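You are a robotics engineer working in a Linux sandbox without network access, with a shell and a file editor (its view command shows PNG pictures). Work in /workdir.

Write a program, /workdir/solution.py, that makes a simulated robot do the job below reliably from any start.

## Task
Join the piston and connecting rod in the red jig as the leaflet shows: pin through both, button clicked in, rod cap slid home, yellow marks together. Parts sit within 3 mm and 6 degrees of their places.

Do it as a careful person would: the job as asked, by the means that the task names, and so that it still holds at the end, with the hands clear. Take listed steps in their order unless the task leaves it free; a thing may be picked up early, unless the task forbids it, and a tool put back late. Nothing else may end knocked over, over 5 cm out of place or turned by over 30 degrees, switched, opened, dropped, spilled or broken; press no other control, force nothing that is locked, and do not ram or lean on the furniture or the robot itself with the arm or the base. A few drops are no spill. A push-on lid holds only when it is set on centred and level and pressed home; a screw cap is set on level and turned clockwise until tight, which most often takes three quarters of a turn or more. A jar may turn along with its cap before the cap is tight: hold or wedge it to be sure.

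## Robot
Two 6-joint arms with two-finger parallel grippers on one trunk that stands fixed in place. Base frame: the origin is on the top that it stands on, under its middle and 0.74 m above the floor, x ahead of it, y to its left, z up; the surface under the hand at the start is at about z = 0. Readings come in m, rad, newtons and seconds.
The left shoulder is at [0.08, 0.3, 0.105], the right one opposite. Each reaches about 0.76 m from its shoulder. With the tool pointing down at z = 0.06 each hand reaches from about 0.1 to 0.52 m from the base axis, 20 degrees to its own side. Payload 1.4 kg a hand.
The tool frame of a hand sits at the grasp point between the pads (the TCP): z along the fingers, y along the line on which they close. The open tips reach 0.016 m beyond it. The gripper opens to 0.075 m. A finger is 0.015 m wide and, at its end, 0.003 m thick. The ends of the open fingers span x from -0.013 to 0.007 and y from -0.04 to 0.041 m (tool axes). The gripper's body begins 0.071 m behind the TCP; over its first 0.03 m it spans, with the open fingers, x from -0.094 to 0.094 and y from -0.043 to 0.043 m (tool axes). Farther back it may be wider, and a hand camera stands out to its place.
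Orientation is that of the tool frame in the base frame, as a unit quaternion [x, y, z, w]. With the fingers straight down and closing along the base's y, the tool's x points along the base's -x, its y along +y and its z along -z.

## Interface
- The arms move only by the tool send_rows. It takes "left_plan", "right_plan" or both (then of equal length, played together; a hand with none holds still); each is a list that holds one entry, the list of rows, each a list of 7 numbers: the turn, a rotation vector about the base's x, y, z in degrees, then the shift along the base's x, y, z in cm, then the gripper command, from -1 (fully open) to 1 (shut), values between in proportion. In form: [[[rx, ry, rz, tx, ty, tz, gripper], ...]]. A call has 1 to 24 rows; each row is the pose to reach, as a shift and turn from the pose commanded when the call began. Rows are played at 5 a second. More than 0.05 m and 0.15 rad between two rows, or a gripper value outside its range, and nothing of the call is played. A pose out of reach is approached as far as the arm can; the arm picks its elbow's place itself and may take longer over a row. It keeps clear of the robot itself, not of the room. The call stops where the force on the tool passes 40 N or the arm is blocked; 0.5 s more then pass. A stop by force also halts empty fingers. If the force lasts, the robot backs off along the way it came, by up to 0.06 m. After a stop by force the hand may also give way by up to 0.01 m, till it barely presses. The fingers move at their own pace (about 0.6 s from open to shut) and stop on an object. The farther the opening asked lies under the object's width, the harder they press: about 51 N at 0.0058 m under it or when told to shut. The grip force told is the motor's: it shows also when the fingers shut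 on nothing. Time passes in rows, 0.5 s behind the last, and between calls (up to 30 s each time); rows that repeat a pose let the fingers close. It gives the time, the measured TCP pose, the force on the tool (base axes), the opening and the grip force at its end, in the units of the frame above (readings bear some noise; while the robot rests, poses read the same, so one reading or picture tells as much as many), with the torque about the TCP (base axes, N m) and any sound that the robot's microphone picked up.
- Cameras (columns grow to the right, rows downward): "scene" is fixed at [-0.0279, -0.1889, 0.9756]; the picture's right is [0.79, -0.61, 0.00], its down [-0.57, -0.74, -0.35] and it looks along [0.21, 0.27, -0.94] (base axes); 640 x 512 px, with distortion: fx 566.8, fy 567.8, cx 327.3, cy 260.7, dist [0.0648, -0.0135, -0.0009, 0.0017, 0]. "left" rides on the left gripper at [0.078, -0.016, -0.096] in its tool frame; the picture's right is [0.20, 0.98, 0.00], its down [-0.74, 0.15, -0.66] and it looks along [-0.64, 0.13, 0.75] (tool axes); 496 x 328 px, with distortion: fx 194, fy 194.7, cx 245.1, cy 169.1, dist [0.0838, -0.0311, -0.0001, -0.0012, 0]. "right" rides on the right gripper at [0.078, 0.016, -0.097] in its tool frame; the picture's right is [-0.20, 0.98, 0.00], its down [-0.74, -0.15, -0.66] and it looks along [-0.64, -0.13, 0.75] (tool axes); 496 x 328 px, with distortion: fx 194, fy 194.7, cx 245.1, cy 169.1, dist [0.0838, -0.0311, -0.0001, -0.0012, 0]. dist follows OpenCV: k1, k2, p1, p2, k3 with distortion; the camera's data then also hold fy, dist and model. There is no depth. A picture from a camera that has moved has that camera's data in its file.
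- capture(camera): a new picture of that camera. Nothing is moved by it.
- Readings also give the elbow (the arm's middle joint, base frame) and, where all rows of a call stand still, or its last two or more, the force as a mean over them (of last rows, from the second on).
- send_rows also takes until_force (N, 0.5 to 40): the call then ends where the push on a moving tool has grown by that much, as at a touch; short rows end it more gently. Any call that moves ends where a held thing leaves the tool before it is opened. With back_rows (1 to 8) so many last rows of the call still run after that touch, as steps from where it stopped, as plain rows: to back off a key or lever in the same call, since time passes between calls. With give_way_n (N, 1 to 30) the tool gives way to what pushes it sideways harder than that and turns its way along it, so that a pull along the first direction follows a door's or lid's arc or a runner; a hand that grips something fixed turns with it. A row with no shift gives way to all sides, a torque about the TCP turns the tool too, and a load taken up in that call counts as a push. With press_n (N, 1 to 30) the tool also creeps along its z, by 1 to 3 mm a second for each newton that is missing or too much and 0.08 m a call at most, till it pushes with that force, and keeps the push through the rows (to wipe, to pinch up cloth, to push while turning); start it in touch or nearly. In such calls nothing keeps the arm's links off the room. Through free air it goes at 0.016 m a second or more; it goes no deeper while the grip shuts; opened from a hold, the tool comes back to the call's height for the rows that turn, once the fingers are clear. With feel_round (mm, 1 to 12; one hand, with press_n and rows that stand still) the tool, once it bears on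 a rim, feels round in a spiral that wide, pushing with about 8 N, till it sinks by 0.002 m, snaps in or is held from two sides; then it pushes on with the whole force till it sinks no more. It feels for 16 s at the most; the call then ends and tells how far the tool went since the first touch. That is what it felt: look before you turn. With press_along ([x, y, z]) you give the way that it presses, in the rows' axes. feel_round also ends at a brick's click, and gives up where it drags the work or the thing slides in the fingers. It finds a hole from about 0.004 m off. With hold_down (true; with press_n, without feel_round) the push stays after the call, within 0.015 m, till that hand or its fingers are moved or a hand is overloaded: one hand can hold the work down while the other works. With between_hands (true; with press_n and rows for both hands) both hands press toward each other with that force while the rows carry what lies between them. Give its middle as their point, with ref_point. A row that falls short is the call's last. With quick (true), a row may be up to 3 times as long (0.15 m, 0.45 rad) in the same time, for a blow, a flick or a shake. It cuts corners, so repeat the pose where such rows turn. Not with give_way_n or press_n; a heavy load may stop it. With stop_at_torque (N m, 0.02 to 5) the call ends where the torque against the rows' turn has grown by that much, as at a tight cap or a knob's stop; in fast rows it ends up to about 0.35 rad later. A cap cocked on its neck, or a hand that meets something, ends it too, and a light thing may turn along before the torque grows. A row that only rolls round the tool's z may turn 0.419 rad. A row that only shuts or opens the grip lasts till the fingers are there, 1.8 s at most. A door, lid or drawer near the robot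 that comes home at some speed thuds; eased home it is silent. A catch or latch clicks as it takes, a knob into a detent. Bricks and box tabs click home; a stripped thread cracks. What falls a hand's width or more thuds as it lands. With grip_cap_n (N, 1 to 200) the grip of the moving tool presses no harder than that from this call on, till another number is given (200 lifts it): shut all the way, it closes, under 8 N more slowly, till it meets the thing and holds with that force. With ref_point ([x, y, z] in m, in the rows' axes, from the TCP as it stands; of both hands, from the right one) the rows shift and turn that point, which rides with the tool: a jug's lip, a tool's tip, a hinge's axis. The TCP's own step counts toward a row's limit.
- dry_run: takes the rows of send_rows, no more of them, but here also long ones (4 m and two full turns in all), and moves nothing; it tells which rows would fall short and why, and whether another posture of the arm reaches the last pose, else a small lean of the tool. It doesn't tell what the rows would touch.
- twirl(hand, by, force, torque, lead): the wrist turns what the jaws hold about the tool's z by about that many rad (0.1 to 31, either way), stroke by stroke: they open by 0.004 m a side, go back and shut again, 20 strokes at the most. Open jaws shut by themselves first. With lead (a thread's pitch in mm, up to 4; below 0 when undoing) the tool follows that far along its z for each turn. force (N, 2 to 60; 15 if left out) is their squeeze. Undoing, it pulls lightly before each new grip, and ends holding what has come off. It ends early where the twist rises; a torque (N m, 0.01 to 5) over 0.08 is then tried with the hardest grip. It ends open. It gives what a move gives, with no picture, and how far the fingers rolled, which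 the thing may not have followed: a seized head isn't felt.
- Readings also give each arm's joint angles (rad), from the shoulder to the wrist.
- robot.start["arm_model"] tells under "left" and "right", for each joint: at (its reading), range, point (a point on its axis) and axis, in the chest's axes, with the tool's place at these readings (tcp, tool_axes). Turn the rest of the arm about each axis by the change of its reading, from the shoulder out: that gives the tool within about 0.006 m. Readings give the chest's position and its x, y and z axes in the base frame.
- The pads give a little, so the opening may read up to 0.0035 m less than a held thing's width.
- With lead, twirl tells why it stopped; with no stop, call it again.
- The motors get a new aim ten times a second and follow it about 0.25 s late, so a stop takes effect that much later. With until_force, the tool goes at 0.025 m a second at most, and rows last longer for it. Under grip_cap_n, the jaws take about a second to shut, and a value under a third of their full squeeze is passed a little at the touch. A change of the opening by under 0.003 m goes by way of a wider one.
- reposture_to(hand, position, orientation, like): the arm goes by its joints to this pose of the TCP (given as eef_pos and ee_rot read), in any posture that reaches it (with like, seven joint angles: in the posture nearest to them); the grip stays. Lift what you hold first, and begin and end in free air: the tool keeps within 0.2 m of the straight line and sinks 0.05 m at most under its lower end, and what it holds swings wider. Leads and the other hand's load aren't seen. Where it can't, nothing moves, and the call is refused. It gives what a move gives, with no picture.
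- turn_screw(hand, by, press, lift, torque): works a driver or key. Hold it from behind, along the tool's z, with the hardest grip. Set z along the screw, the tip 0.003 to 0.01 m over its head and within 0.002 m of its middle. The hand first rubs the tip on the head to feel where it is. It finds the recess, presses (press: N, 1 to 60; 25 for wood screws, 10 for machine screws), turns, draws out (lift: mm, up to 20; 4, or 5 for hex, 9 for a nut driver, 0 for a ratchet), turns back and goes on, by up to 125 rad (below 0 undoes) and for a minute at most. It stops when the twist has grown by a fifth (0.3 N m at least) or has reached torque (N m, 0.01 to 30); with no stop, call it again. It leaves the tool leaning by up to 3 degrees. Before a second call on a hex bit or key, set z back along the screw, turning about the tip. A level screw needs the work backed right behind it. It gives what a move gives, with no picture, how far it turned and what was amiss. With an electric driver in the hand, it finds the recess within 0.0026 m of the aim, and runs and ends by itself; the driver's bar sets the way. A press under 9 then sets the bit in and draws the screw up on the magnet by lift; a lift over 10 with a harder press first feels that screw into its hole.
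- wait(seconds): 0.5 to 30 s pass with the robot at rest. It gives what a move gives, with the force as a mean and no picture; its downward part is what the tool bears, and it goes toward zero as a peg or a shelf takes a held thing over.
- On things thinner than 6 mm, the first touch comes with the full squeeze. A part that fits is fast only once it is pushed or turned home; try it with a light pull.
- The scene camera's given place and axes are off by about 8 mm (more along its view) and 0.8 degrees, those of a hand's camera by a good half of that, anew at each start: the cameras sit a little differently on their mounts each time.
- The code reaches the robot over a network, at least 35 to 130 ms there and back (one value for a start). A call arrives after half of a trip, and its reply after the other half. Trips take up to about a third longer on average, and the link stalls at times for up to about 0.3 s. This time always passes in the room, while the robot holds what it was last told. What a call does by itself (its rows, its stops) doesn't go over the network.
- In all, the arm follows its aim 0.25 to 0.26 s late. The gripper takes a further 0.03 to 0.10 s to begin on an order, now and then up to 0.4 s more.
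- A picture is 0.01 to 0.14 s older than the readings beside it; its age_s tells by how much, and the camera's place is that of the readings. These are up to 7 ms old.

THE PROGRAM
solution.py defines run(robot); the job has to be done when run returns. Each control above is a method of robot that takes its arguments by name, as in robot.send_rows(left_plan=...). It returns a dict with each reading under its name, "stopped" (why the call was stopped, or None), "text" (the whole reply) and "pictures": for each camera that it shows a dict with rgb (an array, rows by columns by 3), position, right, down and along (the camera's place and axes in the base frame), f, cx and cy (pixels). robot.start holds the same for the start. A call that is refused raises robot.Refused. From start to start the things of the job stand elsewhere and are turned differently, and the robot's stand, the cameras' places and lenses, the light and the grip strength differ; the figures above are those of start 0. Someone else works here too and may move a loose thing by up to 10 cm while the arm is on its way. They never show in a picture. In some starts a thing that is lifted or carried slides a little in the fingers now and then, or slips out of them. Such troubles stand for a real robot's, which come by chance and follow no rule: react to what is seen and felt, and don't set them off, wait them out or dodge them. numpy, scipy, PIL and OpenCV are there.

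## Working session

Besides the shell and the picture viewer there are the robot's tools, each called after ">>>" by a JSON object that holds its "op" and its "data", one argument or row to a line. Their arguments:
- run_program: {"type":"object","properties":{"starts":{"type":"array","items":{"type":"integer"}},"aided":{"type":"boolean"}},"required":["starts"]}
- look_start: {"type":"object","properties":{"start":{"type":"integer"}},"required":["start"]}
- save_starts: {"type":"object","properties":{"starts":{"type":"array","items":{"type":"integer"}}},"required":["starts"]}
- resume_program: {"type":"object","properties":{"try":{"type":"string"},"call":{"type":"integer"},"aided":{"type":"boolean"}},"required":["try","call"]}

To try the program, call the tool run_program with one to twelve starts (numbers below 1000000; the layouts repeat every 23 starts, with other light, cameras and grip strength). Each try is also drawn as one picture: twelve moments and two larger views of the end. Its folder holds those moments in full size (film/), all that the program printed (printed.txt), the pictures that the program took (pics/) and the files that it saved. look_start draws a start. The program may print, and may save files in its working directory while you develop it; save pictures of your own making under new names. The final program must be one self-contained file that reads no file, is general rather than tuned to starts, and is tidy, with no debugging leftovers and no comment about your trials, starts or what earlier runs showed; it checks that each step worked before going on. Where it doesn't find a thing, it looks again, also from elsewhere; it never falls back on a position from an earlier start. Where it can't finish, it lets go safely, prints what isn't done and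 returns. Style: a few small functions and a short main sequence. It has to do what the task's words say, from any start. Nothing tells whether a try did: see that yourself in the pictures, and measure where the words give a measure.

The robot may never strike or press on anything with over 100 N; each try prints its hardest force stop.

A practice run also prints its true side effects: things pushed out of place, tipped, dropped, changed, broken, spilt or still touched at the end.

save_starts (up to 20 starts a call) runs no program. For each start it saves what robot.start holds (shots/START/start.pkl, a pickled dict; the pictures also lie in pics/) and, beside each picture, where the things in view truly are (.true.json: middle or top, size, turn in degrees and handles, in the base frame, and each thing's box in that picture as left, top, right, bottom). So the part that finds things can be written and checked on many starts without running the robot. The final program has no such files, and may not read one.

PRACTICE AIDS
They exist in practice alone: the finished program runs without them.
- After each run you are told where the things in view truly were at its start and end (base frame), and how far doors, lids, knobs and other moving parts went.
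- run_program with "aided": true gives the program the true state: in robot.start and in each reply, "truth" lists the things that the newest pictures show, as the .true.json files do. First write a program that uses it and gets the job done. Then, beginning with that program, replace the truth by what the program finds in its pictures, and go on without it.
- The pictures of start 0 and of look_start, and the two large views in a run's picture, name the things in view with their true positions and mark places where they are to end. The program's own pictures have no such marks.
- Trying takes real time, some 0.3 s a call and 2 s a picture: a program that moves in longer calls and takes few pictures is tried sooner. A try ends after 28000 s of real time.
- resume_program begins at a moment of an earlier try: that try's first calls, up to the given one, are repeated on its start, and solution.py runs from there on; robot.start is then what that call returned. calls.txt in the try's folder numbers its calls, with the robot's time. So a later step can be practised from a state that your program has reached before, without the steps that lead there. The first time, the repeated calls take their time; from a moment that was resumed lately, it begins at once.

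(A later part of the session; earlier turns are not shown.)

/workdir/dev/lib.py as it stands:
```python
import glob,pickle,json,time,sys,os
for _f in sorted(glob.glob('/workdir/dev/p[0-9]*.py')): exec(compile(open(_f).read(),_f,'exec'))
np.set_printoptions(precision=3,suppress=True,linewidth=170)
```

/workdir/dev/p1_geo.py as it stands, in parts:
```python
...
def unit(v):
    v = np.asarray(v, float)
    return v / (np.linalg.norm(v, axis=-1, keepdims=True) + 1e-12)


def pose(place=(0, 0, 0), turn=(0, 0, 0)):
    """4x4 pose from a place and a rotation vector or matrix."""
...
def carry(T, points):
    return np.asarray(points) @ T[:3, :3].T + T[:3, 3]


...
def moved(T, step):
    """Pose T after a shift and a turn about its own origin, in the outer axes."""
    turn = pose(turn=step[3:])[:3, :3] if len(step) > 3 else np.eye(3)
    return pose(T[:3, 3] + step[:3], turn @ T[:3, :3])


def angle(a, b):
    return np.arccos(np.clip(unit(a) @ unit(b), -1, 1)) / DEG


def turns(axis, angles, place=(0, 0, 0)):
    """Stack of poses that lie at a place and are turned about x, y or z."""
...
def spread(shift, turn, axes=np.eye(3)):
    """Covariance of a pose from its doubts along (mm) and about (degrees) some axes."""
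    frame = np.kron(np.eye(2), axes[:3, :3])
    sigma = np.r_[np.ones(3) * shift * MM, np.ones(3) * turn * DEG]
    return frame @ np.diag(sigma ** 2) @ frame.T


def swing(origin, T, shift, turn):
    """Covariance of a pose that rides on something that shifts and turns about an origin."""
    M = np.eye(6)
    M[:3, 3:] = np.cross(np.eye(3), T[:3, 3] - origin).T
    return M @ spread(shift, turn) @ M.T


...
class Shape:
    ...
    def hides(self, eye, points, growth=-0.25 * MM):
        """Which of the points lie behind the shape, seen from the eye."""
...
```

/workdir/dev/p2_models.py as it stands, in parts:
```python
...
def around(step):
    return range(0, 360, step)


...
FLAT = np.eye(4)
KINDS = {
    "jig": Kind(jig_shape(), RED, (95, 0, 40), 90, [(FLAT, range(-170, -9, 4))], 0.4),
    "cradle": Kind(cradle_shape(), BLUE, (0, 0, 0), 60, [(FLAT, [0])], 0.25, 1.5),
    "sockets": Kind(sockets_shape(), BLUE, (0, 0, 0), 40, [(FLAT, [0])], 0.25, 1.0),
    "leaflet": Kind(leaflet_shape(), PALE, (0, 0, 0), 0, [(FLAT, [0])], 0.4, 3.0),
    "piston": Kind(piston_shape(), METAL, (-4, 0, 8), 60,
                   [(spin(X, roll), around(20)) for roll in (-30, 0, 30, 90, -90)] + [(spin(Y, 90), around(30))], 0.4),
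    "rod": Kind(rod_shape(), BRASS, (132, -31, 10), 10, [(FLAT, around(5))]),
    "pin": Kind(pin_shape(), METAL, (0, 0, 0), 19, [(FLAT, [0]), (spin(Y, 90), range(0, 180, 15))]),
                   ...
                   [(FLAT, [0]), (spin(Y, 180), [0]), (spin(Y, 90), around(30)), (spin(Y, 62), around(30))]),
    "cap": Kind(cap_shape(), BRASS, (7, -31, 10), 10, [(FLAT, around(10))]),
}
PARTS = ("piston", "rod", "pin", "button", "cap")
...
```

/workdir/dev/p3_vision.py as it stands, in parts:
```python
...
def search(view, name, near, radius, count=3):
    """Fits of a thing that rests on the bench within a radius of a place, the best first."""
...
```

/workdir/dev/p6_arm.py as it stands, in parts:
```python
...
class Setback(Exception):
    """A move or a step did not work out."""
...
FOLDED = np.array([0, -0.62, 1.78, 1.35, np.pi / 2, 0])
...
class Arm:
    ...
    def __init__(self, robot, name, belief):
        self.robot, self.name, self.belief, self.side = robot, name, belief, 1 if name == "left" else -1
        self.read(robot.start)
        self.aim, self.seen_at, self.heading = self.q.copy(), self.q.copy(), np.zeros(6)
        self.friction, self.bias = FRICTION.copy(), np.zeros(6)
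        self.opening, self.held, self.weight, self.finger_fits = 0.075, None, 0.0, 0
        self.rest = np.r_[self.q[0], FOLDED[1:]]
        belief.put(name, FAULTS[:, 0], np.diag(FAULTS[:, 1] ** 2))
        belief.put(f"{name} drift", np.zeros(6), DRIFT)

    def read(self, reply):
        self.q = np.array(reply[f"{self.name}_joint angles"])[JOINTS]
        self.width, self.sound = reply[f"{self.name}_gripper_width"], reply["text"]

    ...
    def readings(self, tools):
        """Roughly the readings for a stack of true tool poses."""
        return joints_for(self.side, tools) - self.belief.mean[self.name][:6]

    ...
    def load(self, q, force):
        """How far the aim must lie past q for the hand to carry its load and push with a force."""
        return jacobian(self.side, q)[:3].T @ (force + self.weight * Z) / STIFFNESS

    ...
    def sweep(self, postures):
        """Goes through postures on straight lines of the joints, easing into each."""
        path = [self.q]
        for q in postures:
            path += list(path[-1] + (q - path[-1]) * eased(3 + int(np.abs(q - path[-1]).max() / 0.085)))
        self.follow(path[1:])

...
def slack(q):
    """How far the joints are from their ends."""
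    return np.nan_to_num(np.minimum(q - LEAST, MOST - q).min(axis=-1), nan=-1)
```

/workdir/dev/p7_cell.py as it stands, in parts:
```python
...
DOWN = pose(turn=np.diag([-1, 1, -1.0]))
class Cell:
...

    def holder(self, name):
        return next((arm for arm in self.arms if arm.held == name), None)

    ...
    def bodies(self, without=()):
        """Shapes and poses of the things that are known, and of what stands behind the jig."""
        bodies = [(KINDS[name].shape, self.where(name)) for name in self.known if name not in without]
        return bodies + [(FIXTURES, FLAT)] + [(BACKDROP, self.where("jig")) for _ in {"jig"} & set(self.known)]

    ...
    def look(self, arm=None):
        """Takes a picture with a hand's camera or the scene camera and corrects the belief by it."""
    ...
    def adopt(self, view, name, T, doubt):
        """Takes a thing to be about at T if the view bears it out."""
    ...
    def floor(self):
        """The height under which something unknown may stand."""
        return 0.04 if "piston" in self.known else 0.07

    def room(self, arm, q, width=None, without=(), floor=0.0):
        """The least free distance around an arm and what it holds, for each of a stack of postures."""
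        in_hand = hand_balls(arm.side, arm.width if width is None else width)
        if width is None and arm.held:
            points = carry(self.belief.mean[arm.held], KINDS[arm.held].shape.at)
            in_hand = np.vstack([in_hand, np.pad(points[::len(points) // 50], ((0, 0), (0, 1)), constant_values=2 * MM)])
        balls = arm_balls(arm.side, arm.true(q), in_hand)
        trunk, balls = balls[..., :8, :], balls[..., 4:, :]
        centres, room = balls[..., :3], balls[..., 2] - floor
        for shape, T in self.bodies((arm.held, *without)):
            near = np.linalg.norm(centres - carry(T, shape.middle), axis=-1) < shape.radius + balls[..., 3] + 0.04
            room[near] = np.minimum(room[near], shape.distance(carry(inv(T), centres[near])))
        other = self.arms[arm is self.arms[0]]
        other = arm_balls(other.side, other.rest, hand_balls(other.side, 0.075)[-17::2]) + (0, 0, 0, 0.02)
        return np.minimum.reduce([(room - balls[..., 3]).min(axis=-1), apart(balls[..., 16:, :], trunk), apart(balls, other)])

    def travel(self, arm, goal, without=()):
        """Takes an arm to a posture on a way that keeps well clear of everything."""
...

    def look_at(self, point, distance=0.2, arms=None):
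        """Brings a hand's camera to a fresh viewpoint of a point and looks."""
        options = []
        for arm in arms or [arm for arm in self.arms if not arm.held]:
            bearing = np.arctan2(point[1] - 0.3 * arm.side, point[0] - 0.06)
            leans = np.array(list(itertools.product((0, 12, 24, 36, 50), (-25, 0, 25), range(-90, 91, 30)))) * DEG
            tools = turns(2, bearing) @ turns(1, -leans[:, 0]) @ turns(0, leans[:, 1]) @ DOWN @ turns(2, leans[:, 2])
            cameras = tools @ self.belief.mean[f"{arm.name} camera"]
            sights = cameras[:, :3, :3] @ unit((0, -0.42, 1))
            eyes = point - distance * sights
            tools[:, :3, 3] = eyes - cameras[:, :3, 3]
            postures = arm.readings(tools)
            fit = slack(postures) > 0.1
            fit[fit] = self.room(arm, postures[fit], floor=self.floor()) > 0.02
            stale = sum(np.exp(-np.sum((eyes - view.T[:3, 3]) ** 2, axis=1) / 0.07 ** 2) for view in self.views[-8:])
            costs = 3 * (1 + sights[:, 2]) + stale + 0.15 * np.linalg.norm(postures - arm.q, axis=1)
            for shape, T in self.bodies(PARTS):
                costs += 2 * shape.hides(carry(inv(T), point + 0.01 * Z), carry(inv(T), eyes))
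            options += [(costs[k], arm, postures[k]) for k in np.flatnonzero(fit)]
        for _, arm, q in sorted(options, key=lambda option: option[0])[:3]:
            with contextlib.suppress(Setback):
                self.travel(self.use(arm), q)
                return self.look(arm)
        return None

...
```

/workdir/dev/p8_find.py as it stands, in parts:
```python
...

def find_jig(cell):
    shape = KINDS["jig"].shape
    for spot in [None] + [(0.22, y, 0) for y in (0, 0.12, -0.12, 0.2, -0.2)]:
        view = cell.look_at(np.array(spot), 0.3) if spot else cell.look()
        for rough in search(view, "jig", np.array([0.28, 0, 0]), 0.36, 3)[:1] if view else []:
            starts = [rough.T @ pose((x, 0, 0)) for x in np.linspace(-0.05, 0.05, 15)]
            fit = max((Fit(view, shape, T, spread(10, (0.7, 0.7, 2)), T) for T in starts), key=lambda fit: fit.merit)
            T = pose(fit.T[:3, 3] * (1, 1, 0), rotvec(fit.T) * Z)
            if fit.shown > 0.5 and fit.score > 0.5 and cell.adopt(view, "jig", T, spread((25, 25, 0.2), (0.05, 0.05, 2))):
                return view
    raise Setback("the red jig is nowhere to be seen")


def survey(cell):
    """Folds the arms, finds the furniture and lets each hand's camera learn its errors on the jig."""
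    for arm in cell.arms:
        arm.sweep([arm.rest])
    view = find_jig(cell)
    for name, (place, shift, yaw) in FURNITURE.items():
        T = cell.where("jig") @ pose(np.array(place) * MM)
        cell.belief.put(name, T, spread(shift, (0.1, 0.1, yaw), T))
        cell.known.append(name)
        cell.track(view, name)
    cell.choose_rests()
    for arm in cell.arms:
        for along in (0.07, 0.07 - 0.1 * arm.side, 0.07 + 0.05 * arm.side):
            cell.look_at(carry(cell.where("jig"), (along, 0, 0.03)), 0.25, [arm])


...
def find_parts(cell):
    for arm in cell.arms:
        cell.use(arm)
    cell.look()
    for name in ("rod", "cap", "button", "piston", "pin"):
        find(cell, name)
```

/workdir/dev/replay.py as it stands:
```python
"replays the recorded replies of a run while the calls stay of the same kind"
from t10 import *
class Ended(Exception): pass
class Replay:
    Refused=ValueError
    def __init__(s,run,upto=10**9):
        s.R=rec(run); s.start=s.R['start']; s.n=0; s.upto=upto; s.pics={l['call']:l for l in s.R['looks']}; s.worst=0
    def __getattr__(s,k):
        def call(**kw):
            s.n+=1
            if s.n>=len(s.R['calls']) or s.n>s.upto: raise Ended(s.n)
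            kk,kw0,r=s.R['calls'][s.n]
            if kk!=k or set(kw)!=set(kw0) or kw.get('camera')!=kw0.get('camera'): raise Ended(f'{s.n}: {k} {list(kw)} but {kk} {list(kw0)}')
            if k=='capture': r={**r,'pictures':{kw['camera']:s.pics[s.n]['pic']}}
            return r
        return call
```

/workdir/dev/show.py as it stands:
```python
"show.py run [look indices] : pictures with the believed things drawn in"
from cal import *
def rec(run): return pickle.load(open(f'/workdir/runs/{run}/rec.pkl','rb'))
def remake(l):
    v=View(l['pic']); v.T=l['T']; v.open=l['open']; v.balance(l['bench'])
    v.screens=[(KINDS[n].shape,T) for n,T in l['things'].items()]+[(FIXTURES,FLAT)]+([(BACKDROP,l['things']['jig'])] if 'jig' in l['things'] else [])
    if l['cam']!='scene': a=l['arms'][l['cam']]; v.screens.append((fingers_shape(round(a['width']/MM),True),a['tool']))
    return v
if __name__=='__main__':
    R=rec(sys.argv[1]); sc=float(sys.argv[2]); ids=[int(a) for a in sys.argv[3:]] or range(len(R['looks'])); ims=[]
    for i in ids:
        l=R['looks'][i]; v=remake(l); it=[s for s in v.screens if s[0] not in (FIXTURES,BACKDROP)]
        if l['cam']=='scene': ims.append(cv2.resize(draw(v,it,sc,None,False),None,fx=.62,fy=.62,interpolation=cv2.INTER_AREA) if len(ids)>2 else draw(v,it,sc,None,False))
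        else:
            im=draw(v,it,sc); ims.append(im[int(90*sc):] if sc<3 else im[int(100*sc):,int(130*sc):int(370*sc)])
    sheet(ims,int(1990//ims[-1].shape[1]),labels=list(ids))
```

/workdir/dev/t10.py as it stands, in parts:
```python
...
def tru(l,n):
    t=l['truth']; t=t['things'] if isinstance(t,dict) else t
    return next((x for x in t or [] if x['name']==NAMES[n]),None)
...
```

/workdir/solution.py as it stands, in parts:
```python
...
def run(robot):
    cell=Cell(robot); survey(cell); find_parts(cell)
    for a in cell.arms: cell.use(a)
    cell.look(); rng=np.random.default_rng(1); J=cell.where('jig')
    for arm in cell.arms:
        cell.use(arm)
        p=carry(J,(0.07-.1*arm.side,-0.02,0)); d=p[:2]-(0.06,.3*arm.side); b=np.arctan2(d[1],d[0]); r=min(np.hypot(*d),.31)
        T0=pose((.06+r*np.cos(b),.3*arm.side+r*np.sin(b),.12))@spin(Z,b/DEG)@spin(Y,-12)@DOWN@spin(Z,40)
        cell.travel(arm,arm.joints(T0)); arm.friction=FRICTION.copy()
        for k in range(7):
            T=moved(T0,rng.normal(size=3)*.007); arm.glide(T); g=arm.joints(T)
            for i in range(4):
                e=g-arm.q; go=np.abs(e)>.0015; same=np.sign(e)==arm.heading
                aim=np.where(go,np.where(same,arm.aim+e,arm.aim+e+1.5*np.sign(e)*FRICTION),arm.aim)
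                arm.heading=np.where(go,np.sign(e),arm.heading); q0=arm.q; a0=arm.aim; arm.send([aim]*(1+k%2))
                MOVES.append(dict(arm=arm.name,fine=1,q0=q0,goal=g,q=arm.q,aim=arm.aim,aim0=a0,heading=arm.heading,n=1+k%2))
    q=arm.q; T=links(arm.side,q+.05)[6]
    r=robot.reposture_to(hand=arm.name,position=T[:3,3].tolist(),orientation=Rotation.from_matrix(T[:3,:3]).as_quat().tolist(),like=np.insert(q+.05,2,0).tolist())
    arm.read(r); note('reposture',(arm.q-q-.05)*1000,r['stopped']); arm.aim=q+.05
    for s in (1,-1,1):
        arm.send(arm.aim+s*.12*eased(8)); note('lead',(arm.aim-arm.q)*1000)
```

```bash
cd /workdir/dev; python - <<'E'
s=open('p7_cell.py').read()
a=s.index('    def look_at'); b=s.index('        for _, arm, q in sorted(options')
s=s[:a]+'''    def look_at(self, point, distance, arms=None):
        """Brings a hand's camera to a fresh viewpoint of a point and looks."""
        options = []
        for arm, farther in itertools.product(arms or [arm for arm in self.arms if not arm.held], (0, 0.035, 0.08)):
            bearing = np.arctan2(point[1] - 0.3 * arm.side, point[0] - 0.06)
            leans = np.array(list(itertools.product((0, 12, 24, 36, 50), (-25, 0, 25), range(-90, 91, 30)))) * DEG
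            tools = turns(2, bearing) @ turns(1, -leans[:, 0]) @ turns(0, leans[:, 1]) @ DOWN @ turns(2, leans[:, 2])
            cameras = tools @ self.belief.mean[f"{arm.name} camera"]
            sights = cameras[:, :3, :3] @ unit((0, -0.42, 1))
            eyes = point - (distance + farther) * sights
            tools[:, :3, 3] = eyes - cameras[:, :3, 3]
            postures = arm.readings(tools)
            fit = slack(postures) > 0.1
            fit[fit] = self.room(arm, postures[fit], floor=self.floor()) > 0.02
            stale = sum(np.exp(-np.sum((eyes - view.T[:3, 3]) ** 2, axis=1) / 0.07 ** 2) for view in self.views[-8:])
            costs = 3 * (1 + sights[:, 2]) + stale + 0.2 * np.linalg.norm(postures - arm.q, axis=1) + 8 * farther
            for shape, T in self.bodies(PARTS):
                costs += 2 * shape.hides(carry(inv(T), point + 0.01 * Z), carry(inv(T), eyes))
            costs += 0.4 * self.busy(self.other(arm))
            options += [(costs[k], arm, postures[k]) for k in np.flatnonzero(fit)]
'''+s[b:]
s=s.replace('''        other = self.arms[arm is self.arms[0]]
        if np.abs(other.q - other.rest).max() > 0.1:
            self.travel(other, other.rest)
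        return arm
''','''        if self.busy(self.other(arm)):
            self.travel(self.other(arm), self.other(arm).rest)
        return arm
''')
s=s.replace("        other = self.arms[arm is self.arms[0]]\n","        other = self.other(arm)\n")
s=s.replace('''    def holder(self''','''    def other(self, arm):
        return self.arms[arm is self.arms[0]]

    @staticmethod
    def busy(arm):
        return np.abs(arm.q - arm.rest).max() > 0.1

    def holder(self''')
open('p7_cell.py','w').write(s)
s=open('p8_find.py').read()
a=s.index('def find_jig'); b=s.index('def survey')
s=s[:a]+'''def first_views(cell):
    """Pictures in which to seek the jig: with the folded arms turned this way and that, then from the hands."""
    for turn in (0, 0.9):
        for arm in cell.arms:
            arm.rest = np.r_[turn, FOLDED[1:]]
            arm.sweep([arm.rest])
        yield cell.look()
    for arm in cell.arms:
        arm.rest = FOLDED
    for arm, y in itertools.product(cell.arms, (0.1, 0, 0.2)):
        yield cell.look_at(np.array([0.24, y * arm.side, 0]), 0.28, [arm])


def find_jig(cell):
    shape = KINDS["jig"].shape
    for view in filter(None, first_views(cell)):
        for rough in search(view, "jig", np.array([0.28, 0, 0]), 0.36, 3)[:2]:
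            doubt = spread((8, 8, 1), (0.1, 0.1, 2)) + swing(view.T[:3, 3], rough.T, 8, 2.5 if view.arm else 0.7)
            starts = [rough.T @ pose((x, 0, 0)) for x in np.linspace(-0.05, 0.05, 15)]
            fit, T = max(((Fit(view, shape, T, doubt, T, (7, 5, 3, 2, 1.5)), T) for T in starts), key=lambda pair: pair[0].merit)
            T = moved(T, (fit.T - T)[:3, 3] * (1, 1, 0))
            if min(fit.shown, fit.score) > 0.5 and cell.adopt(view, "jig", T, spread((25, 25, 0.2), (0.05, 0.05, 2))):
                return view
    raise Setback("the red jig is nowhere to be seen")


'''+s[b:]
s=s.replace('''    for arm in cell.arms:
        arm.sweep([arm.rest])
    view = find_jig''','''    view = find_jig''')
s=s.replace('("rod", "cap", "button", "piston", "pin")','("rod", "piston", "cap", "button", "pin")')
open('p8_find.py','w').write(s)
s=open('p6_arm.py').read()
s=s.replace("self.rest = np.r_[self.q[0], FOLDED[1:]]","self.rest = FOLDED")
open('p6_arm.py','w').write(s)
s=open('p2_models.py').read()
s=s.replace("around(30))], 0.4),","around(30))], 0.33),").replace("[(FLAT, around(5))]),","[(FLAT, around(5))], 0.38),").replace("[(FLAT, around(10))]),","[(FLAT, around(10))], 0.38),")
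open('p2_models.py','w').write(s)
E
export OMP_NUM_THREADS=1; python - <<'E'
import lib
from replay import *
R=rec('015_start21'); shape=KINDS['jig'].shape
for l in R['looks'][1:]+rec('015_start5')['looks'][1:7]:
    view=remake(l); view.screens=view.screens[-1:]
    for rough in search(view, "jig", np.array([0.28, 0, 0]), 0.36, 3)[:2]:
            doubt = spread((8, 8, 1), (0.1, 0.1, 2)) + swing(view.T[:3, 3], rough.T, 8, 2.5)
            starts = [rough.T @ pose((x, 0, 0)) for x in np.linspace(-0.05, 0.05, 15)]
            fit, T = max(((Fit(view, shape, T, doubt, T, (7, 5, 3, 2, 1.5)), T) for T in starts), key=lambda pair: pair[0].merit)
            print(f'{fit.score:.2f}/{fit.shown:.1f}',fit.T[:3,3],end=' ')
    print()
E
sed -i 's/cell=Cell(robot); survey(cell); find_parts(cell)/cell=Cell(robot); survey(cell)\n    try: find_parts(cell)\n    except Setback as e: print(e)/' ../solution.py; sed -i 's/for arm in cell.arms:$/for arm in [cell.arms[int(robot.start["left_eef_pos"][2]*1e4)%2]]:/' ../solution.py; head -12 ../solution.py
```

```text
0.42/0.9 [0.435 0.345 0.01 ] 0.17/0.7 [0.292 0.298 0.002] 
0.33/1.0 [0.412 0.334 0.006] 0.52/1.0 [0.406 0.326 0.014] 
0.18/0.8 [ 0.347 -0.305 -0.002] 0.21/0.4 [ 0.232  0.274 -0.001] 
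0.64/0.9 [0.396 0.33  0.013] 0.35/0.9 [ 0.414  0.327 -0.008] 
0.23/0.6 [ 0.321 -0.307 -0.008] 0.22/0.5 [0.271 0.28  0.006] 
0.50/0.7 [ 0.251  0.208 -0.002] 0.17/0.3 [0.563 0.148 0.001] 
0.56/0.6 [0.25  0.207 0.   ] 0.30/0.5 [ 0.547  0.118 -0.002] 
0.59/0.7 [0.247 0.207 0.   ] 0.59/0.7 [0.247 0.207 0.   ] 
0.72/0.8 [ 0.247  0.209 -0.   ] 0.72/0.8 [ 0.247  0.209 -0.   ] 
0.68/1.0 [ 0.248  0.209 -0.   ] 0.68/1.0 [ 0.248  0.209 -0.   ] 
0.66/0.7 [ 0.248  0.21  -0.   ] 0.66/0.7 [ 0.248  0.21  -0.   ] 
import sys; sys.path.insert(0,'/workdir/dev')
from rec import *
@guarded
def run(robot):
    cell=Cell(robot); survey(cell)
    try: find_parts(cell)
    except Setback as e: print(e)
    for a in cell.arms: cell.use(a)
    cell.look(); rng=np.random.default_rng(1); J=cell.where('jig')
    for arm in [cell.arms[int(robot.start["left_eef_pos"][2]*1e4)%2]]:
        cell.use(arm)
        p=carry(J,(0.07-.1*arm.side,-0.02,0)); d=p[:2]-(0.06,.3*arm.side); b=np.arctan2(d[1],d[0]); r=min(np.hypot(*d),.31)
```

>>> {"op": "run_program", "data": {
  "starts": [9,1,5,21,13,15,18,20,4,7,10,8],
  "aided": true
}}

```text
start 9: the program ran to its end; ended at 426 s after 165 calls; force stops 0; side effects: none; picture: runs/016_start9/film.png
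truly, at the start (base frame, m): piston middle [0.12, 0.161, 0.038], turned -63.0 degrees; connecting rod middle [0.246, 0.047, 0.01], turned 134.0 degrees; gudgeon pin middle [0.409, -0.291, 0.009], turned -127.0 degrees; rod cap middle [0.602, -0.25, 0.01], turned 165.0 degrees; pin button middle [0.376, -0.092, 0.008], turned 80.0 degrees; scraper ring carton middle [0.236, 0.433, 0.04], turned -51.0 degrees; leaflet middle [0.485, 0.104, 0.133], turned -37.0 degrees; scraper ring carton middle [0.17, 0.498, 0.04], turned -41.0 degrees
truly, at the end (base frame, m): piston middle [0.12, 0.161, 0.038], turned -63.0 degrees; connecting rod middle [0.246, 0.047, 0.01], turned 134.0 degrees; gudgeon pin middle [0.409, -0.291, 0.009], turned -127.0 degrees; rod cap middle [0.602, -0.25, 0.01], turned 165.0 degrees; pin button middle [0.363, -0.043, 0.008], turned 80.0 degrees; scraper ring carton middle [0.236, 0.433, 0.04], turned -51.0 degrees; scraper ring carton middle [0.17, 0.498, 0.04], turned -41.0 degrees; leaflet middle [0.485, 0.104, 0.133], turned -37.0 degrees
the pin is nowhere to be seen

start 1: the program ran to its end; ended at 406 s after 142 calls; force stops 0; side effects: none; picture: runs/016_start1/film.png
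truly, at the start (base frame, m): piston middle [0.383, 0.226, 0.038], turned 93.0 degrees; connecting rod middle [0.384, -0.002, 0.01], turned -93.0 degrees; gudgeon pin middle [0.337, 0.027, 0.009], turned 90.0 degrees; rod cap middle [0.336, -0.246, 0.01], turned 0.0 degrees; pin button middle [0.261, -0.326, 0.012], turned 1.0 degrees; rod nut carton middle [0.613, -0.399, 0.027], turned -88.0 degrees; leaflet middle [0.545, 0.022, 0.133], turned -89.0 degrees; scraper ring carton middle [0.623, 0.489, 0.04], turned -96.0 degrees; rod nut carton middle [0.624, -0.487, 0.027], turned -87.0 degrees; rod nut carton middle [0.608, -0.575, 0.027], turned -86.0 degrees; scraper ring carton middle [0.623, 0.582, 0.04], turned -86.0 degrees; scraper ring carton middle [0.62, 0.675, 0.04], turned -87.0 degrees
truly, at the end (base frame, m): piston middle [0.383, 0.226, 0.038], turned 93.0 degrees; connecting rod middle [0.384, -0.002, 0.01], turned -93.0 degrees; rod cap middle [0.336, -0.246, 0.01], turned 0.0 degrees; pin button middle [0.261, -0.326, 0.012], turned 1.0 degrees; leaflet middle [0.545, 0.022, 0.133], turned -89.0 degrees
the piston is nowhere to be seen

start 5: the program ran to its end; ended at 221 s after 90 calls; force stops 0; side effects: none; picture: runs/016_start5/film.png
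truly, at the start (base frame, m): piston middle [0.311, 0.329, 0.038], turned 171.0 degrees; connecting rod middle [0.361, 0.013, 0.01], turned -98.0 degrees; gudgeon pin middle [0.323, -0.218, 0.024], turned 25.0 degrees; rod cap middle [0.325, -0.159, 0.01], turned -119.0 degrees; pin button middle [0.187, -0.181, 0.008], turned 31.0 degrees; leaflet middle [0.585, 0.149, 0.133], turned -95.0 degrees; rod nut carton middle [0.613, -0.299, 0.027], turned -88.0 degrees; rod nut carton middle [0.624, -0.387, 0.027], turned -87.0 degrees; scraper ring carton middle [0.623, 0.589, 0.04], turned -96.0 degrees
truly, at the end (base frame, m): piston middle [0.311, 0.329, 0.038], turned 171.0 degrees; connecting rod middle [0.361, 0.013, 0.01], turned -98.0 degrees; gudgeon pin middle [0.323, -0.218, 0.024], turned 25.0 degrees; rod cap middle [0.325, -0.159, 0.01], turned -119.0 degrees; pin button middle [0.187, -0.181, 0.008], turned 31.0 degrees; leaflet middle [0.585, 0.149, 0.133], turned -95.0 degrees; rod nut carton middle [0.613, -0.299, 0.027], turned -88.0 degrees

start 21: the program ran to its end; ended at 223 s after 85 calls; force stops 0; side effects: none; picture: runs/016_start21/film.png
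truly, at the start (base frame, m): piston middle [0.382, 0.431, 0.038], turned -150.0 degrees; connecting rod middle [0.363, 0.13, 0.01], turned -125.0 degrees; gudgeon pin middle [0.155, -0.015, 0.024], turned 87.0 degrees; rod cap middle [0.071, 0.094, 0.01], turned 125.0 degrees; pin button middle [0.177, 0.158, 0.008], turned 30.0 degrees; rod nut carton middle [0.293, -0.291, 0.027], turned -133.0 degrees; rod nut carton middle [0.238, -0.361, 0.027], turned -132.0 degrees; rod nut carton middle [0.165, -0.412, 0.027], turned -131.0 degrees; leaflet middle [0.623, 0.084, 0.133], turned -139.0 degrees
truly, at the end (base frame, m): piston middle [0.382, 0.431, 0.038], turned -150.0 degrees; connecting rod middle [0.363, 0.13, 0.01], turned -125.0 degrees; gudgeon pin middle [0.155, -0.015, 0.024], turned 87.0 degrees; rod cap middle [0.071, 0.094, 0.01], turned 125.0 degrees; pin button middle [0.177, 0.158, 0.008], turned 30.0 degrees; rod nut carton middle [0.293, -0.291, 0.027], turned -133.0 degrees; rod nut carton middle [0.238, -0.361, 0.027], turned -132.0 degrees; rod nut carton middle [0.165, -0.412, 0.027], turned -131.0 degrees; leaflet middle [0.623, 0.084, 0.133], turned -139.0 degrees

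start 13: the program ran to its end; ended at 309 s after 114 calls; force stops 0; side effects: none; picture: runs/016_start13/film.png
truly, at the start (base frame, m): piston middle [0.147, -0.009, 0.038], turned -175.0 degrees; connecting rod middle [0.379, -0.115, 0.01], turned -73.0 degrees; gudgeon pin middle [0.195, -0.482, 0.009], turned -89.0 degrees; rod cap middle [0.403, -0.419, 0.01], turned 172.0 degrees; pin button middle [0.156, -0.513, 0.008], turned -39.0 degrees; leaflet middle [0.588, -0.181, 0.133], turned -86.0 degrees; scraper ring carton middle [0.623, 0.289, 0.04], turned -96.0 degrees; scraper ring carton middle [0.623, 0.382, 0.04], turned -86.0 degrees; scraper ring carton middle [0.62, 0.475, 0.04], turned -87.0 degrees; rod nut carton middle [0.613, -0.599, 0.027], turned -88.0 degrees
truly, at the end (base frame, m): piston middle [0.147, -0.009, 0.038], turned -175.0 degrees; connecting rod middle [0.379, -0.115, 0.01], turned -73.0 degrees; gudgeon pin middle [0.195, -0.482, 0.009], turned -89.0 degrees; rod cap middle [0.403, -0.419, 0.01], turned 172.0 degrees; pin button middle [0.156, -0.513, 0.008], turned -39.0 degrees

start 15: the program ran to its end; ended at 286 s after 99 calls; force stops 0; side effects: none; picture: runs/016_start15/film.png
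truly, at the start (base frame, m): piston middle [0.25, 0.337, 0.038], turned -11.0 degrees; connecting rod middle [0.282, 0.007, 0.01], turned -73.0 degrees; gudgeon pin middle [0.002, -0.193, 0.024], turned 159.0 degrees; rod cap middle [0.254, -0.183, 0.01], turned 161.0 degrees; pin button middle [0.168, -0.168, 0.011], turned -144.0 degrees; rod nut carton middle [0.513, -0.399, 0.027], turned -88.0 degrees; rod nut carton middle [0.524, -0.487, 0.027], turned -87.0 degrees; leaflet middle [0.483, 0.032, 0.133], turned -84.0 degrees; rod nut carton middle [0.508, -0.575, 0.027], turned -86.0 degrees; scraper ring carton middle [0.523, 0.582, 0.04], turned -86.0 degrees; scraper ring carton middle [0.52, 0.675, 0.04], turned -87.0 degrees
truly, at the end (base frame, m): piston middle [0.25, 0.337, 0.038], turned -11.0 degrees; connecting rod middle [0.282, 0.007, 0.01], turned -73.0 degrees; gudgeon pin middle [0.002, -0.193, 0.024], turned 159.0 degrees; rod cap middle [0.254, -0.183, 0.01], turned 161.0 degrees; pin button middle [0.168, -0.168, 0.011], turned -144.0 degrees; rod nut carton middle [0.513, -0.399, 0.027], turned -88.0 degrees; rod nut carton middle [0.524, -0.487, 0.027], turned -87.0 degrees; leaflet middle [0.483, 0.032, 0.133], turned -84.0 degrees; rod nut carton middle [0.508, -0.575, 0.027], turned -86.0 degrees

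start 18: the program ran to its end; ended at 227 s after 86 calls; force stops 0; side effects: none; picture: runs/016_start18/film.png
truly, at the start (base frame, m): piston middle [0.159, 0.305, 0.025], turned 5.0 degrees; connecting rod middle [0.357, -0.012, 0.01], turned -89.0 degrees; gudgeon pin middle [0.384, -0.228, 0.024], turned -117.0 degrees; rod cap middle [0.184, -0.147, 0.01], turned 41.0 degrees; pin button middle [0.187, -0.288, 0.008], turned -70.0 degrees; rod nut carton middle [0.613, -0.399, 0.027], turned -88.0 degrees; leaflet middle [0.571, 0.077, 0.133], turned -93.0 degrees; scraper ring carton middle [0.623, 0.489, 0.04], turned -96.0 degrees; rod nut carton middle [0.608, -0.575, 0.027], turned -86.0 degrees; scraper ring carton middle [0.623, 0.582, 0.04], turned -86.0 degrees; scraper ring carton middle [0.62, 0.675, 0.04], turned -87.0 degrees
truly, at the end (base frame, m): piston middle [0.185, 0.256, 0.025], turned 65.0 degrees; connecting rod middle [0.357, -0.012, 0.01], turned -89.0 degrees; gudgeon pin middle [0.384, -0.228, 0.024], turned -117.0 degrees; rod cap middle [0.184, -0.147, 0.01], turned 41.0 degrees; pin button middle [0.187, -0.288, 0.008], turned -70.0 degrees; leaflet middle [0.571, 0.077, 0.133], turned -93.0 degrees

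start 20: the program ran to its end; ended at 275 s after 101 calls; force stops 0; side effects: none; picture: runs/016_start20/film.png
truly, at the start (base frame, m): piston middle [0.159, -0.121, 0.038], turned 15.0 degrees; connecting rod middle [0.318, -0.046, 0.01], turned 131.0 degrees; gudgeon pin middle [0.514, -0.575, 0.024], turned -128.0 degrees; rod cap middle [0.548, -0.328, 0.01], turned -49.0 degrees; pin button middle [0.402, -0.361, 0.008], turned 133.0 degrees; scraper ring carton middle [0.307, 0.362, 0.04], turned -51.0 degrees; scraper ring carton middle [0.241, 0.428, 0.04], turned -41.0 degrees; leaflet middle [0.609, -0.044, 0.133], turned -57.0 degrees
truly, at the end (base frame, m): piston middle [0.072, -0.098, 0.038], turned -7.0 degrees; connecting rod middle [0.318, -0.046, 0.01], turned 131.0 degrees; gudgeon pin middle [0.514, -0.575, 0.024], turned -128.0 degrees; rod cap middle [0.548, -0.328, 0.01], turned -49.0 degrees; pin button middle [0.402, -0.361, 0.008], turned 133.0 degrees; scraper ring carton middle [0.307, 0.362, 0.04], turned -51.0 degrees; scraper ring carton middle [0.241, 0.428, 0.04], turned -41.0 degrees; scraper ring carton middle [0.174, 0.492, 0.04], turned -42.0 degrees; leaflet middle [0.609, -0.044, 0.133], turned -57.0 degrees

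start 4: the program ran to its end; ended at 497 s after 174 calls; force stops 0; side effects: none; picture: runs/016_start4/film.png
truly, at the start (base frame, m): piston middle [0.154, 0.143, 0.038], turned -163.0 degrees; connecting rod middle [0.368, 0.143, 0.01], turned -74.0 degrees; gudgeon pin middle [0.157, -0.182, 0.024], turned 37.0 degrees; rod cap middle [0.173, -0.051, 0.01], turned 138.0 degrees; pin button middle [0.323, -0.244, 0.008], turned 76.0 degrees; rod nut carton middle [0.613, -0.299, 0.027], turned -88.0 degrees; rod nut carton middle [0.624, -0.387, 0.027], turned -87.0 degrees; rod nut carton middle [0.608, -0.475, 0.027], turned -86.0 degrees; leaflet middle [0.584, 0.057, 0.133], turned -83.0 degrees; scraper ring carton middle [0.623, 0.589, 0.04], turned -96.0 degrees
truly, at the end (base frame, m): piston middle [0.154, 0.143, 0.038], turned -163.0 degrees; connecting rod middle [0.368, 0.143, 0.01], turned -74.0 degrees; gudgeon pin middle [0.157, -0.182, 0.024], turned 37.0 degrees; rod cap middle [0.173, -0.051, 0.01], turned 138.0 degrees; pin button middle [0.289, -0.334, 0.008], turned 77.0 degrees; rod nut carton middle [0.613, -0.299, 0.027], turned -88.0 degrees

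start 7: the program ran to its end; ended at 230 s after 87 calls; force stops 0; side effects: none; picture: runs/016_start7/film.png
truly, at the start (base frame, m): piston middle [0.364, 0.425, 0.038], turned 150.0 degrees; connecting rod middle [0.361, 0.106, 0.01], turned -86.0 degrees; gudgeon pin middle [0.044, -0.071, 0.024], turned 128.0 degrees; rod cap middle [0.257, -0.256, 0.01], turned -138.0 degrees; pin button middle [0.187, 0.102, 0.008], turned 155.0 degrees; rod nut carton middle [0.613, -0.299, 0.027], turned -88.0 degrees; rod nut carton middle [0.624, -0.387, 0.027], turned -87.0 degrees; leaflet middle [0.573, 0.065, 0.133], turned -79.0 degrees; rod nut carton middle [0.608, -0.475, 0.027], turned -86.0 degrees; scraper ring carton middle [0.623, 0.589, 0.04], turned -96.0 degrees
truly, at the end (base frame, m): piston middle [0.392, 0.494, 0.038], turned 174.0 degrees; connecting rod middle [0.361, 0.106, 0.01], turned -86.0 degrees; gudgeon pin middle [0.044, -0.071, 0.024], turned 128.0 degrees; rod cap middle [0.257, -0.256, 0.01], turned -138.0 degrees; pin button middle [0.187, 0.102, 0.008], turned 155.0 degrees; rod nut carton middle [0.613, -0.299, 0.027], turned -88.0 degrees; leaflet middle [0.573, 0.065, 0.133], turned -79.0 degrees

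start 10: the program ran to its end; ended at 342 s after 123 calls; force stops 0; side effects: none; picture: runs/016_start10/film.png
truly, at the start (base frame, m): piston middle [0.354, 0.298, 0.038], turned 1.0 degrees; connecting rod middle [0.155, 0.04, 0.01], turned 92.0 degrees; gudgeon pin middle [0.339, 0.035, 0.009], turned -88.0 degrees; rod cap middle [0.414, -0.263, 0.01], turned -2.0 degrees; pin button middle [0.419, -0.17, 0.008], turned -165.0 degrees; leaflet middle [0.547, 0.084, 0.133], turned -84.0 degrees; rod nut carton middle [0.613, -0.399, 0.027], turned -88.0 degrees; rod nut carton middle [0.608, -0.575, 0.027], turned -86.0 degrees; scraper ring carton middle [0.623, 0.582, 0.04], turned -86.0 degrees; scraper ring carton middle [0.62, 0.675, 0.04], turned -87.0 degrees
truly, at the end (base frame, m): piston middle [0.354, 0.298, 0.038], turned 1.0 degrees; connecting rod middle [0.155, 0.04, 0.01], turned 92.0 degrees; gudgeon pin middle [0.339, 0.035, 0.009], turned -88.0 degrees; rod cap middle [0.414, -0.263, 0.01], turned -2.0 degrees; pin button middle [0.419, -0.17, 0.008], turned -165.0 degrees; leaflet middle [0.547, 0.084, 0.133], turned -84.0 degrees

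start 8: the program did not end by itself; ended at 221 s after 64 calls; force stops 0; side effects: none; picture: runs/016_start8/film.png
truly, at the start (base frame, m): piston middle [0.32, 0.404, 0.039], turned 65.0 degrees; connecting rod middle [0.367, -0.039, 0.01], turned -67.0 degrees; gudgeon pin middle [0.078, -0.142, 0.024], turned 74.0 degrees; rod cap middle [0.224, -0.157, 0.01], turned -85.0 degrees; pin button middle [0.327, -0.264, 0.008], turned -63.0 degrees; rod nut carton middle [0.613, -0.399, 0.027], turned -88.0 degrees; leaflet middle [0.566, 0.044, 0.133], turned -94.0 degrees; scraper ring carton middle [0.623, 0.489, 0.04], turned -96.0 degrees; rod nut carton middle [0.608, -0.575, 0.027], turned -86.0 degrees; scraper ring carton middle [0.623, 0.582, 0.04], turned -86.0 degrees; scraper ring carton middle [0.62, 0.675, 0.04], turned -87.0 degrees
truly, at the end (base frame, m): piston middle [0.32, 0.404, 0.039], turned 65.0 degrees; connecting rod middle [0.367, -0.039, 0.01], turned -67.0 degrees; gudgeon pin middle [0.078, -0.142, 0.024], turned 74.0 degrees; rod cap middle [0.224, -0.157, 0.01], turned -85.0 degrees; pin button middle [0.327, -0.264, 0.008], turned -63.0 degrees
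```

```bash
cd /workdir/runs; free -m | head -2; for d in 016*; do echo $d $(stat -c %y $d/notes.txt | cut -c12-19) $(grep -c look $d/notes.txt) $(grep wall $d/notes.txt | cut -c1-20) $(grep -E 'repost|lead' $d/notes.txt | sed 's/\.[0-9]*//g'); done; cat 016_start8/printed.txt; tail -3 016_start8/notes.txt; tail -2 016_start8/calls.txt
cd ../dev; cat > t14.py <<'E'
from t10 import *
for run in sorted(glob.glob('/workdir/runs/'+sys.argv[1]+'*/rec.pkl')):
    R=pickle.load(open(run,'rb')); l=R['looks'][-1]; o=run.split('/')[-2][4:]+' '
    for n in PARTS:
        t=next((tru(k,n) for k in R['looks'][::-1] if tru(k,n)),None)
        if n in l['things'] and t:
            T=l['things'][n]; e=(carry(T,KINDS[n].shape.middle)-t['centre'])*1000
            o+=f"{n[:3]} ({e[0]:.0f},{e[1]:.0f},{e[2]:.0f}) t{angle(T[:3,2],Z):.0f}/{t['tilt']}  "
        else: o+=n+'? '
    print(o,*[(l['mean'][a][:6]*1000).round() for a in ('left','right')])
E
python t14.py 016
```

```text
               total        used        free      shared  buff/cache   available
Mem:            3984         353        3320          13         531        3631
016_start1 06:40:34 38 wall 954 cpu 103 rob reposture [ -4 -17 -14 -28 -22 -20] None lead [ 8 21 10 29 20 14] lead [ -8 -17 -27 -19 -18 -15] lead [ 8 18 15 26 20 14] wall 954 cpu 103 robot {'reposture_to': (1, 2), 'send_rows': (103, 594), 'start': (1, 0), 'capture': (38, 86)} 1 1
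016_start10 06:37:37 30 wall 804 cpu 95 robo reposture [ -3 -7 -17 -21 -23 -22] None lead [ 6 10 17 18 19 15] lead [ -2 -14 -23 -18 -20 -11] lead [ 8 13 17 20 19 17] wall 804 cpu 95 robot {'reposture_to': (1, 2), 'capture': (30, 67), 'send_rows': (92, 489), 'start': (1, 0)} 1 1
016_start13 06:37:23 29 wall 789 cpu 96 robo reposture [ -3 -18 -13 -26 -22 -21] None lead [ 4 23 16 20 18 10] lead [ -9 -25 -22 -21 -18 -16] lead [ 6 20 13 22 18 18] wall 789 cpu 96 robot {'reposture_to': (1, 2), 'capture': (29, 80), 'start': (1, 0), 'send_rows': (84, 453)} 1 1
016_start15 06:36:42 22 wall 725 cpu 98 robo reposture [ -4 -10 -15 -22 -24 -21] None lead [11 13 16 22 20 20] lead [ -6 -16 -19 -21 -21 -14] lead [ 9 15 18 22 22 18] wall 725 cpu 98 robot {'start': (1, 0), 'capture': (22, 59), 'reposture_to': (1, 1), 'send_rows': (76, 395)} 1 1
016_start18 06:34:37 17 wall 602 cpu 71 robo reposture [ -8 -10 -14 -27 -24 -13] None lead [ 8 15 17 21 22 11] lead [-11 -18 -21 -22 -20 -13] lead [10 15 13 25 22 13] wall 602 cpu 71 robot {'reposture_to': (1, 2), 'capture': (17, 43), 'start': (1, 0), 'send_rows': (68, 331)} 1 1
016_start20 06:36:58 23 wall 712 cpu 84 robo reposture [ -7 -15 -17 -27 -22 -24] None lead [22 53 60 60 31 17] lead [-11 -23 -23 -25 -21 -20] lead [27 55 58 58 29 20] wall 712 cpu 84 robot {'reposture_to': (1, 2), 'start': (1, 0), 'send_rows': (77, 420), 'capture': (23, 54)} 1 1
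016_start21 06:34:37 17 wall 571 cpu 72 robo reposture [-10 -15 -15 -20 -22 -24] None lead [ 8 24 11 23 17 20] lead [-13 -27 -16 -25 -18 -23] lead [ 3 20 15 23 15 15] wall 571 cpu 72 robot {'start': (1, 0), 'reposture_to': (1, 2), 'capture': (17, 39), 'send_rows': (67, 320)} 1 1
016_start4 06:42:20 52 wall 1086 cpu 132 ro reposture [-10 -4 -20 -24 -22 -19] None lead [ 6 15 13 27 15 13] lead [ -9 -20 -18 -25 -18 -18] lead [ 6 13 18 24 20 15] wall 1086 cpu 132 robot {'start': (1, 0), 'reposture_to': (1, 2), 'send_rows': (121, 722), 'capture': (52, 105)} 1 1
016_start5 06:34:50 19 wall 583 cpu 62 robo reposture [ -8 -15 -14 -24 -21 -17] None lead [13 16 13 22 17 22] lead [ -9 -17 -21 -21 -16 -11] lead [ 8 11 18 22 20 15] wall 583 cpu 62 robot {'send_rows': (70, 329), 'capture': (19, 44), 'start': (1, 0), 'reposture_to': (1, 1)} 1 1
016_start7 06:35:19 19 wall 614 cpu 71 robo reposture [-10 -10 -15 -23 -24 -24] None lead [10 16 18 16 18 22] lead [-11 -13 -18 -22 -16 -20] lead [ 4 13 16 16 17 15] wall 614 cpu 71 robot {'start': (1, 0), 'reposture_to': (1, 2), 'send_rows': (67, 339), 'capture': (19, 50)} 1 1
016_start8 06:32:55 22
016_start9 06:39:56 52 wall 917 cpu 115 rob reposture [-10 -15 -16 -27 -26 -20] None lead [17 37 45 48 31 11] lead [-12 -27 -21 -25 -19 -16] lead [17 43 40 51 36 11] wall 917 cpu 115 robot {'send_rows': (112, 572), 'start': (1, 0), 'reposture_to': (1, 2), 'capture': (52, 100)} 1 1
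look 19 right c56 sock=0.39/0.7/3
look 20 left c60 sock=0.57/0.7/3
look 21 left c63 jig=0.63/0.3/1 crad=0.56/0.5/2
63 214.9 s capture
64 220.7 s send_rows
start1 piston? rod (-4,-4,4) t0/0  pin? button? cap?  [ 20. -16.  -6.   2.  14. -22.] [-17. -13.   7.  23. -23. -37.]
start10 pis (3,-1,1) t2/1  rod (3,-0,1) t0/0  pin (2,-0,0) t90/90  but (3,1,-1) t0/0  cap (4,1,-2) t0/0   [  1.  -3.  -5. -11.   3.  30.] [ -3.  -7.  12. -29.   1.  26.]
start13 pis (-6,-1,3) t1/1  rod (-7,1,0) t0/0  pin (-4,0,1) t90/90  but (-4,-1,-0) t1/0  cap (-5,1,-2) t1/0   [  7.  -3.   1.  15.  18. -13.] [  9.  -1.   3.  11.  12. -30.]
start15 pis (-2,-6,-1) t1/1  rod (-8,-6,-2) t0/0  pin (-12,-0,-0) t0/0  but (-13,-4,-1) t62/63  cap (-12,-5,-4) t1/0   [26.  0.  1. 10. 11. 54.] [-15.  -0.  20.  39.  26. -21.]
start18 pis (0,1,-2) t90/90  rod (2,2,0) t1/0  pin (3,3,0) t0/0  but (6,2,-1) t0/180  cap (4,2,-2) t0/0   [-10.  -2.  -2.  -4. -20. -46.] [  9.  -9.   3. -25.  -5.  20.]
start20 pis (-6,-1,0) t3/4  rod (-6,-5,-2) t0/0  pin (-13,-4,-0) t0/0  but (-10,-4,-1) t0/0  cap (-9,-7,-4) t1/0   [ 8. -1. 20.  3.  6. 59.] [ -8.  -5.  17.  21.   2. -21.]
start21 pis (5,-5,2) t2/1  rod (-1,-4,0) t1/0  pin (-2,-1,1) t0/0  but (1,-1,-1) t0/0  cap (-1,1,-1) t0/0   [ 20.  -7.   4. -18.  11.   8.] [ -4.   0.  10.  20.  37. -51.]
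start4 pis (-10,-4,2) t37/38  rod (-11,1,2) t0/0  pin (-3,-3,-0) t0/0  but (-2,1,-1) t0/0  cap (-6,-1,-1) t0/0   [-22. -11.  11.  47. -27.  41.] [ 28. -16.  13. -10.  36. -31.]
start5 pis (-11,-1,1) t1/1  rod (-10,1,0) t0/0  pin (-10,2,-0) t0/0  but (-10,2,-2) t0/180  cap (-10,2,-2) t1/0   [-14.  -6.   3.  43. -23.  -6.] [ -4.   1.  13.  19. -34. -46.]
start7 pis (-19,4,-4) t97/97  rod (-14,5,-2) t1/0  pin (229,481,-15) t90/0  but (-14,3,-1) t0/3  cap (-8,5,-1) t0/0   [-25.  -2.  23.  39. -34. -18.] [17. -2. 11. 12. -0. 42.]
start9 pis (-11,-1,2) t2/1  rod (-15,-4,0) t0/0  pin? but (-17,-7,-2) t0/180  cap (-22,-11,-2) t0/0   [22. -8. 21. 15. -3. 23.] [-25.  -6.  24.  66.   2.  41.]
```

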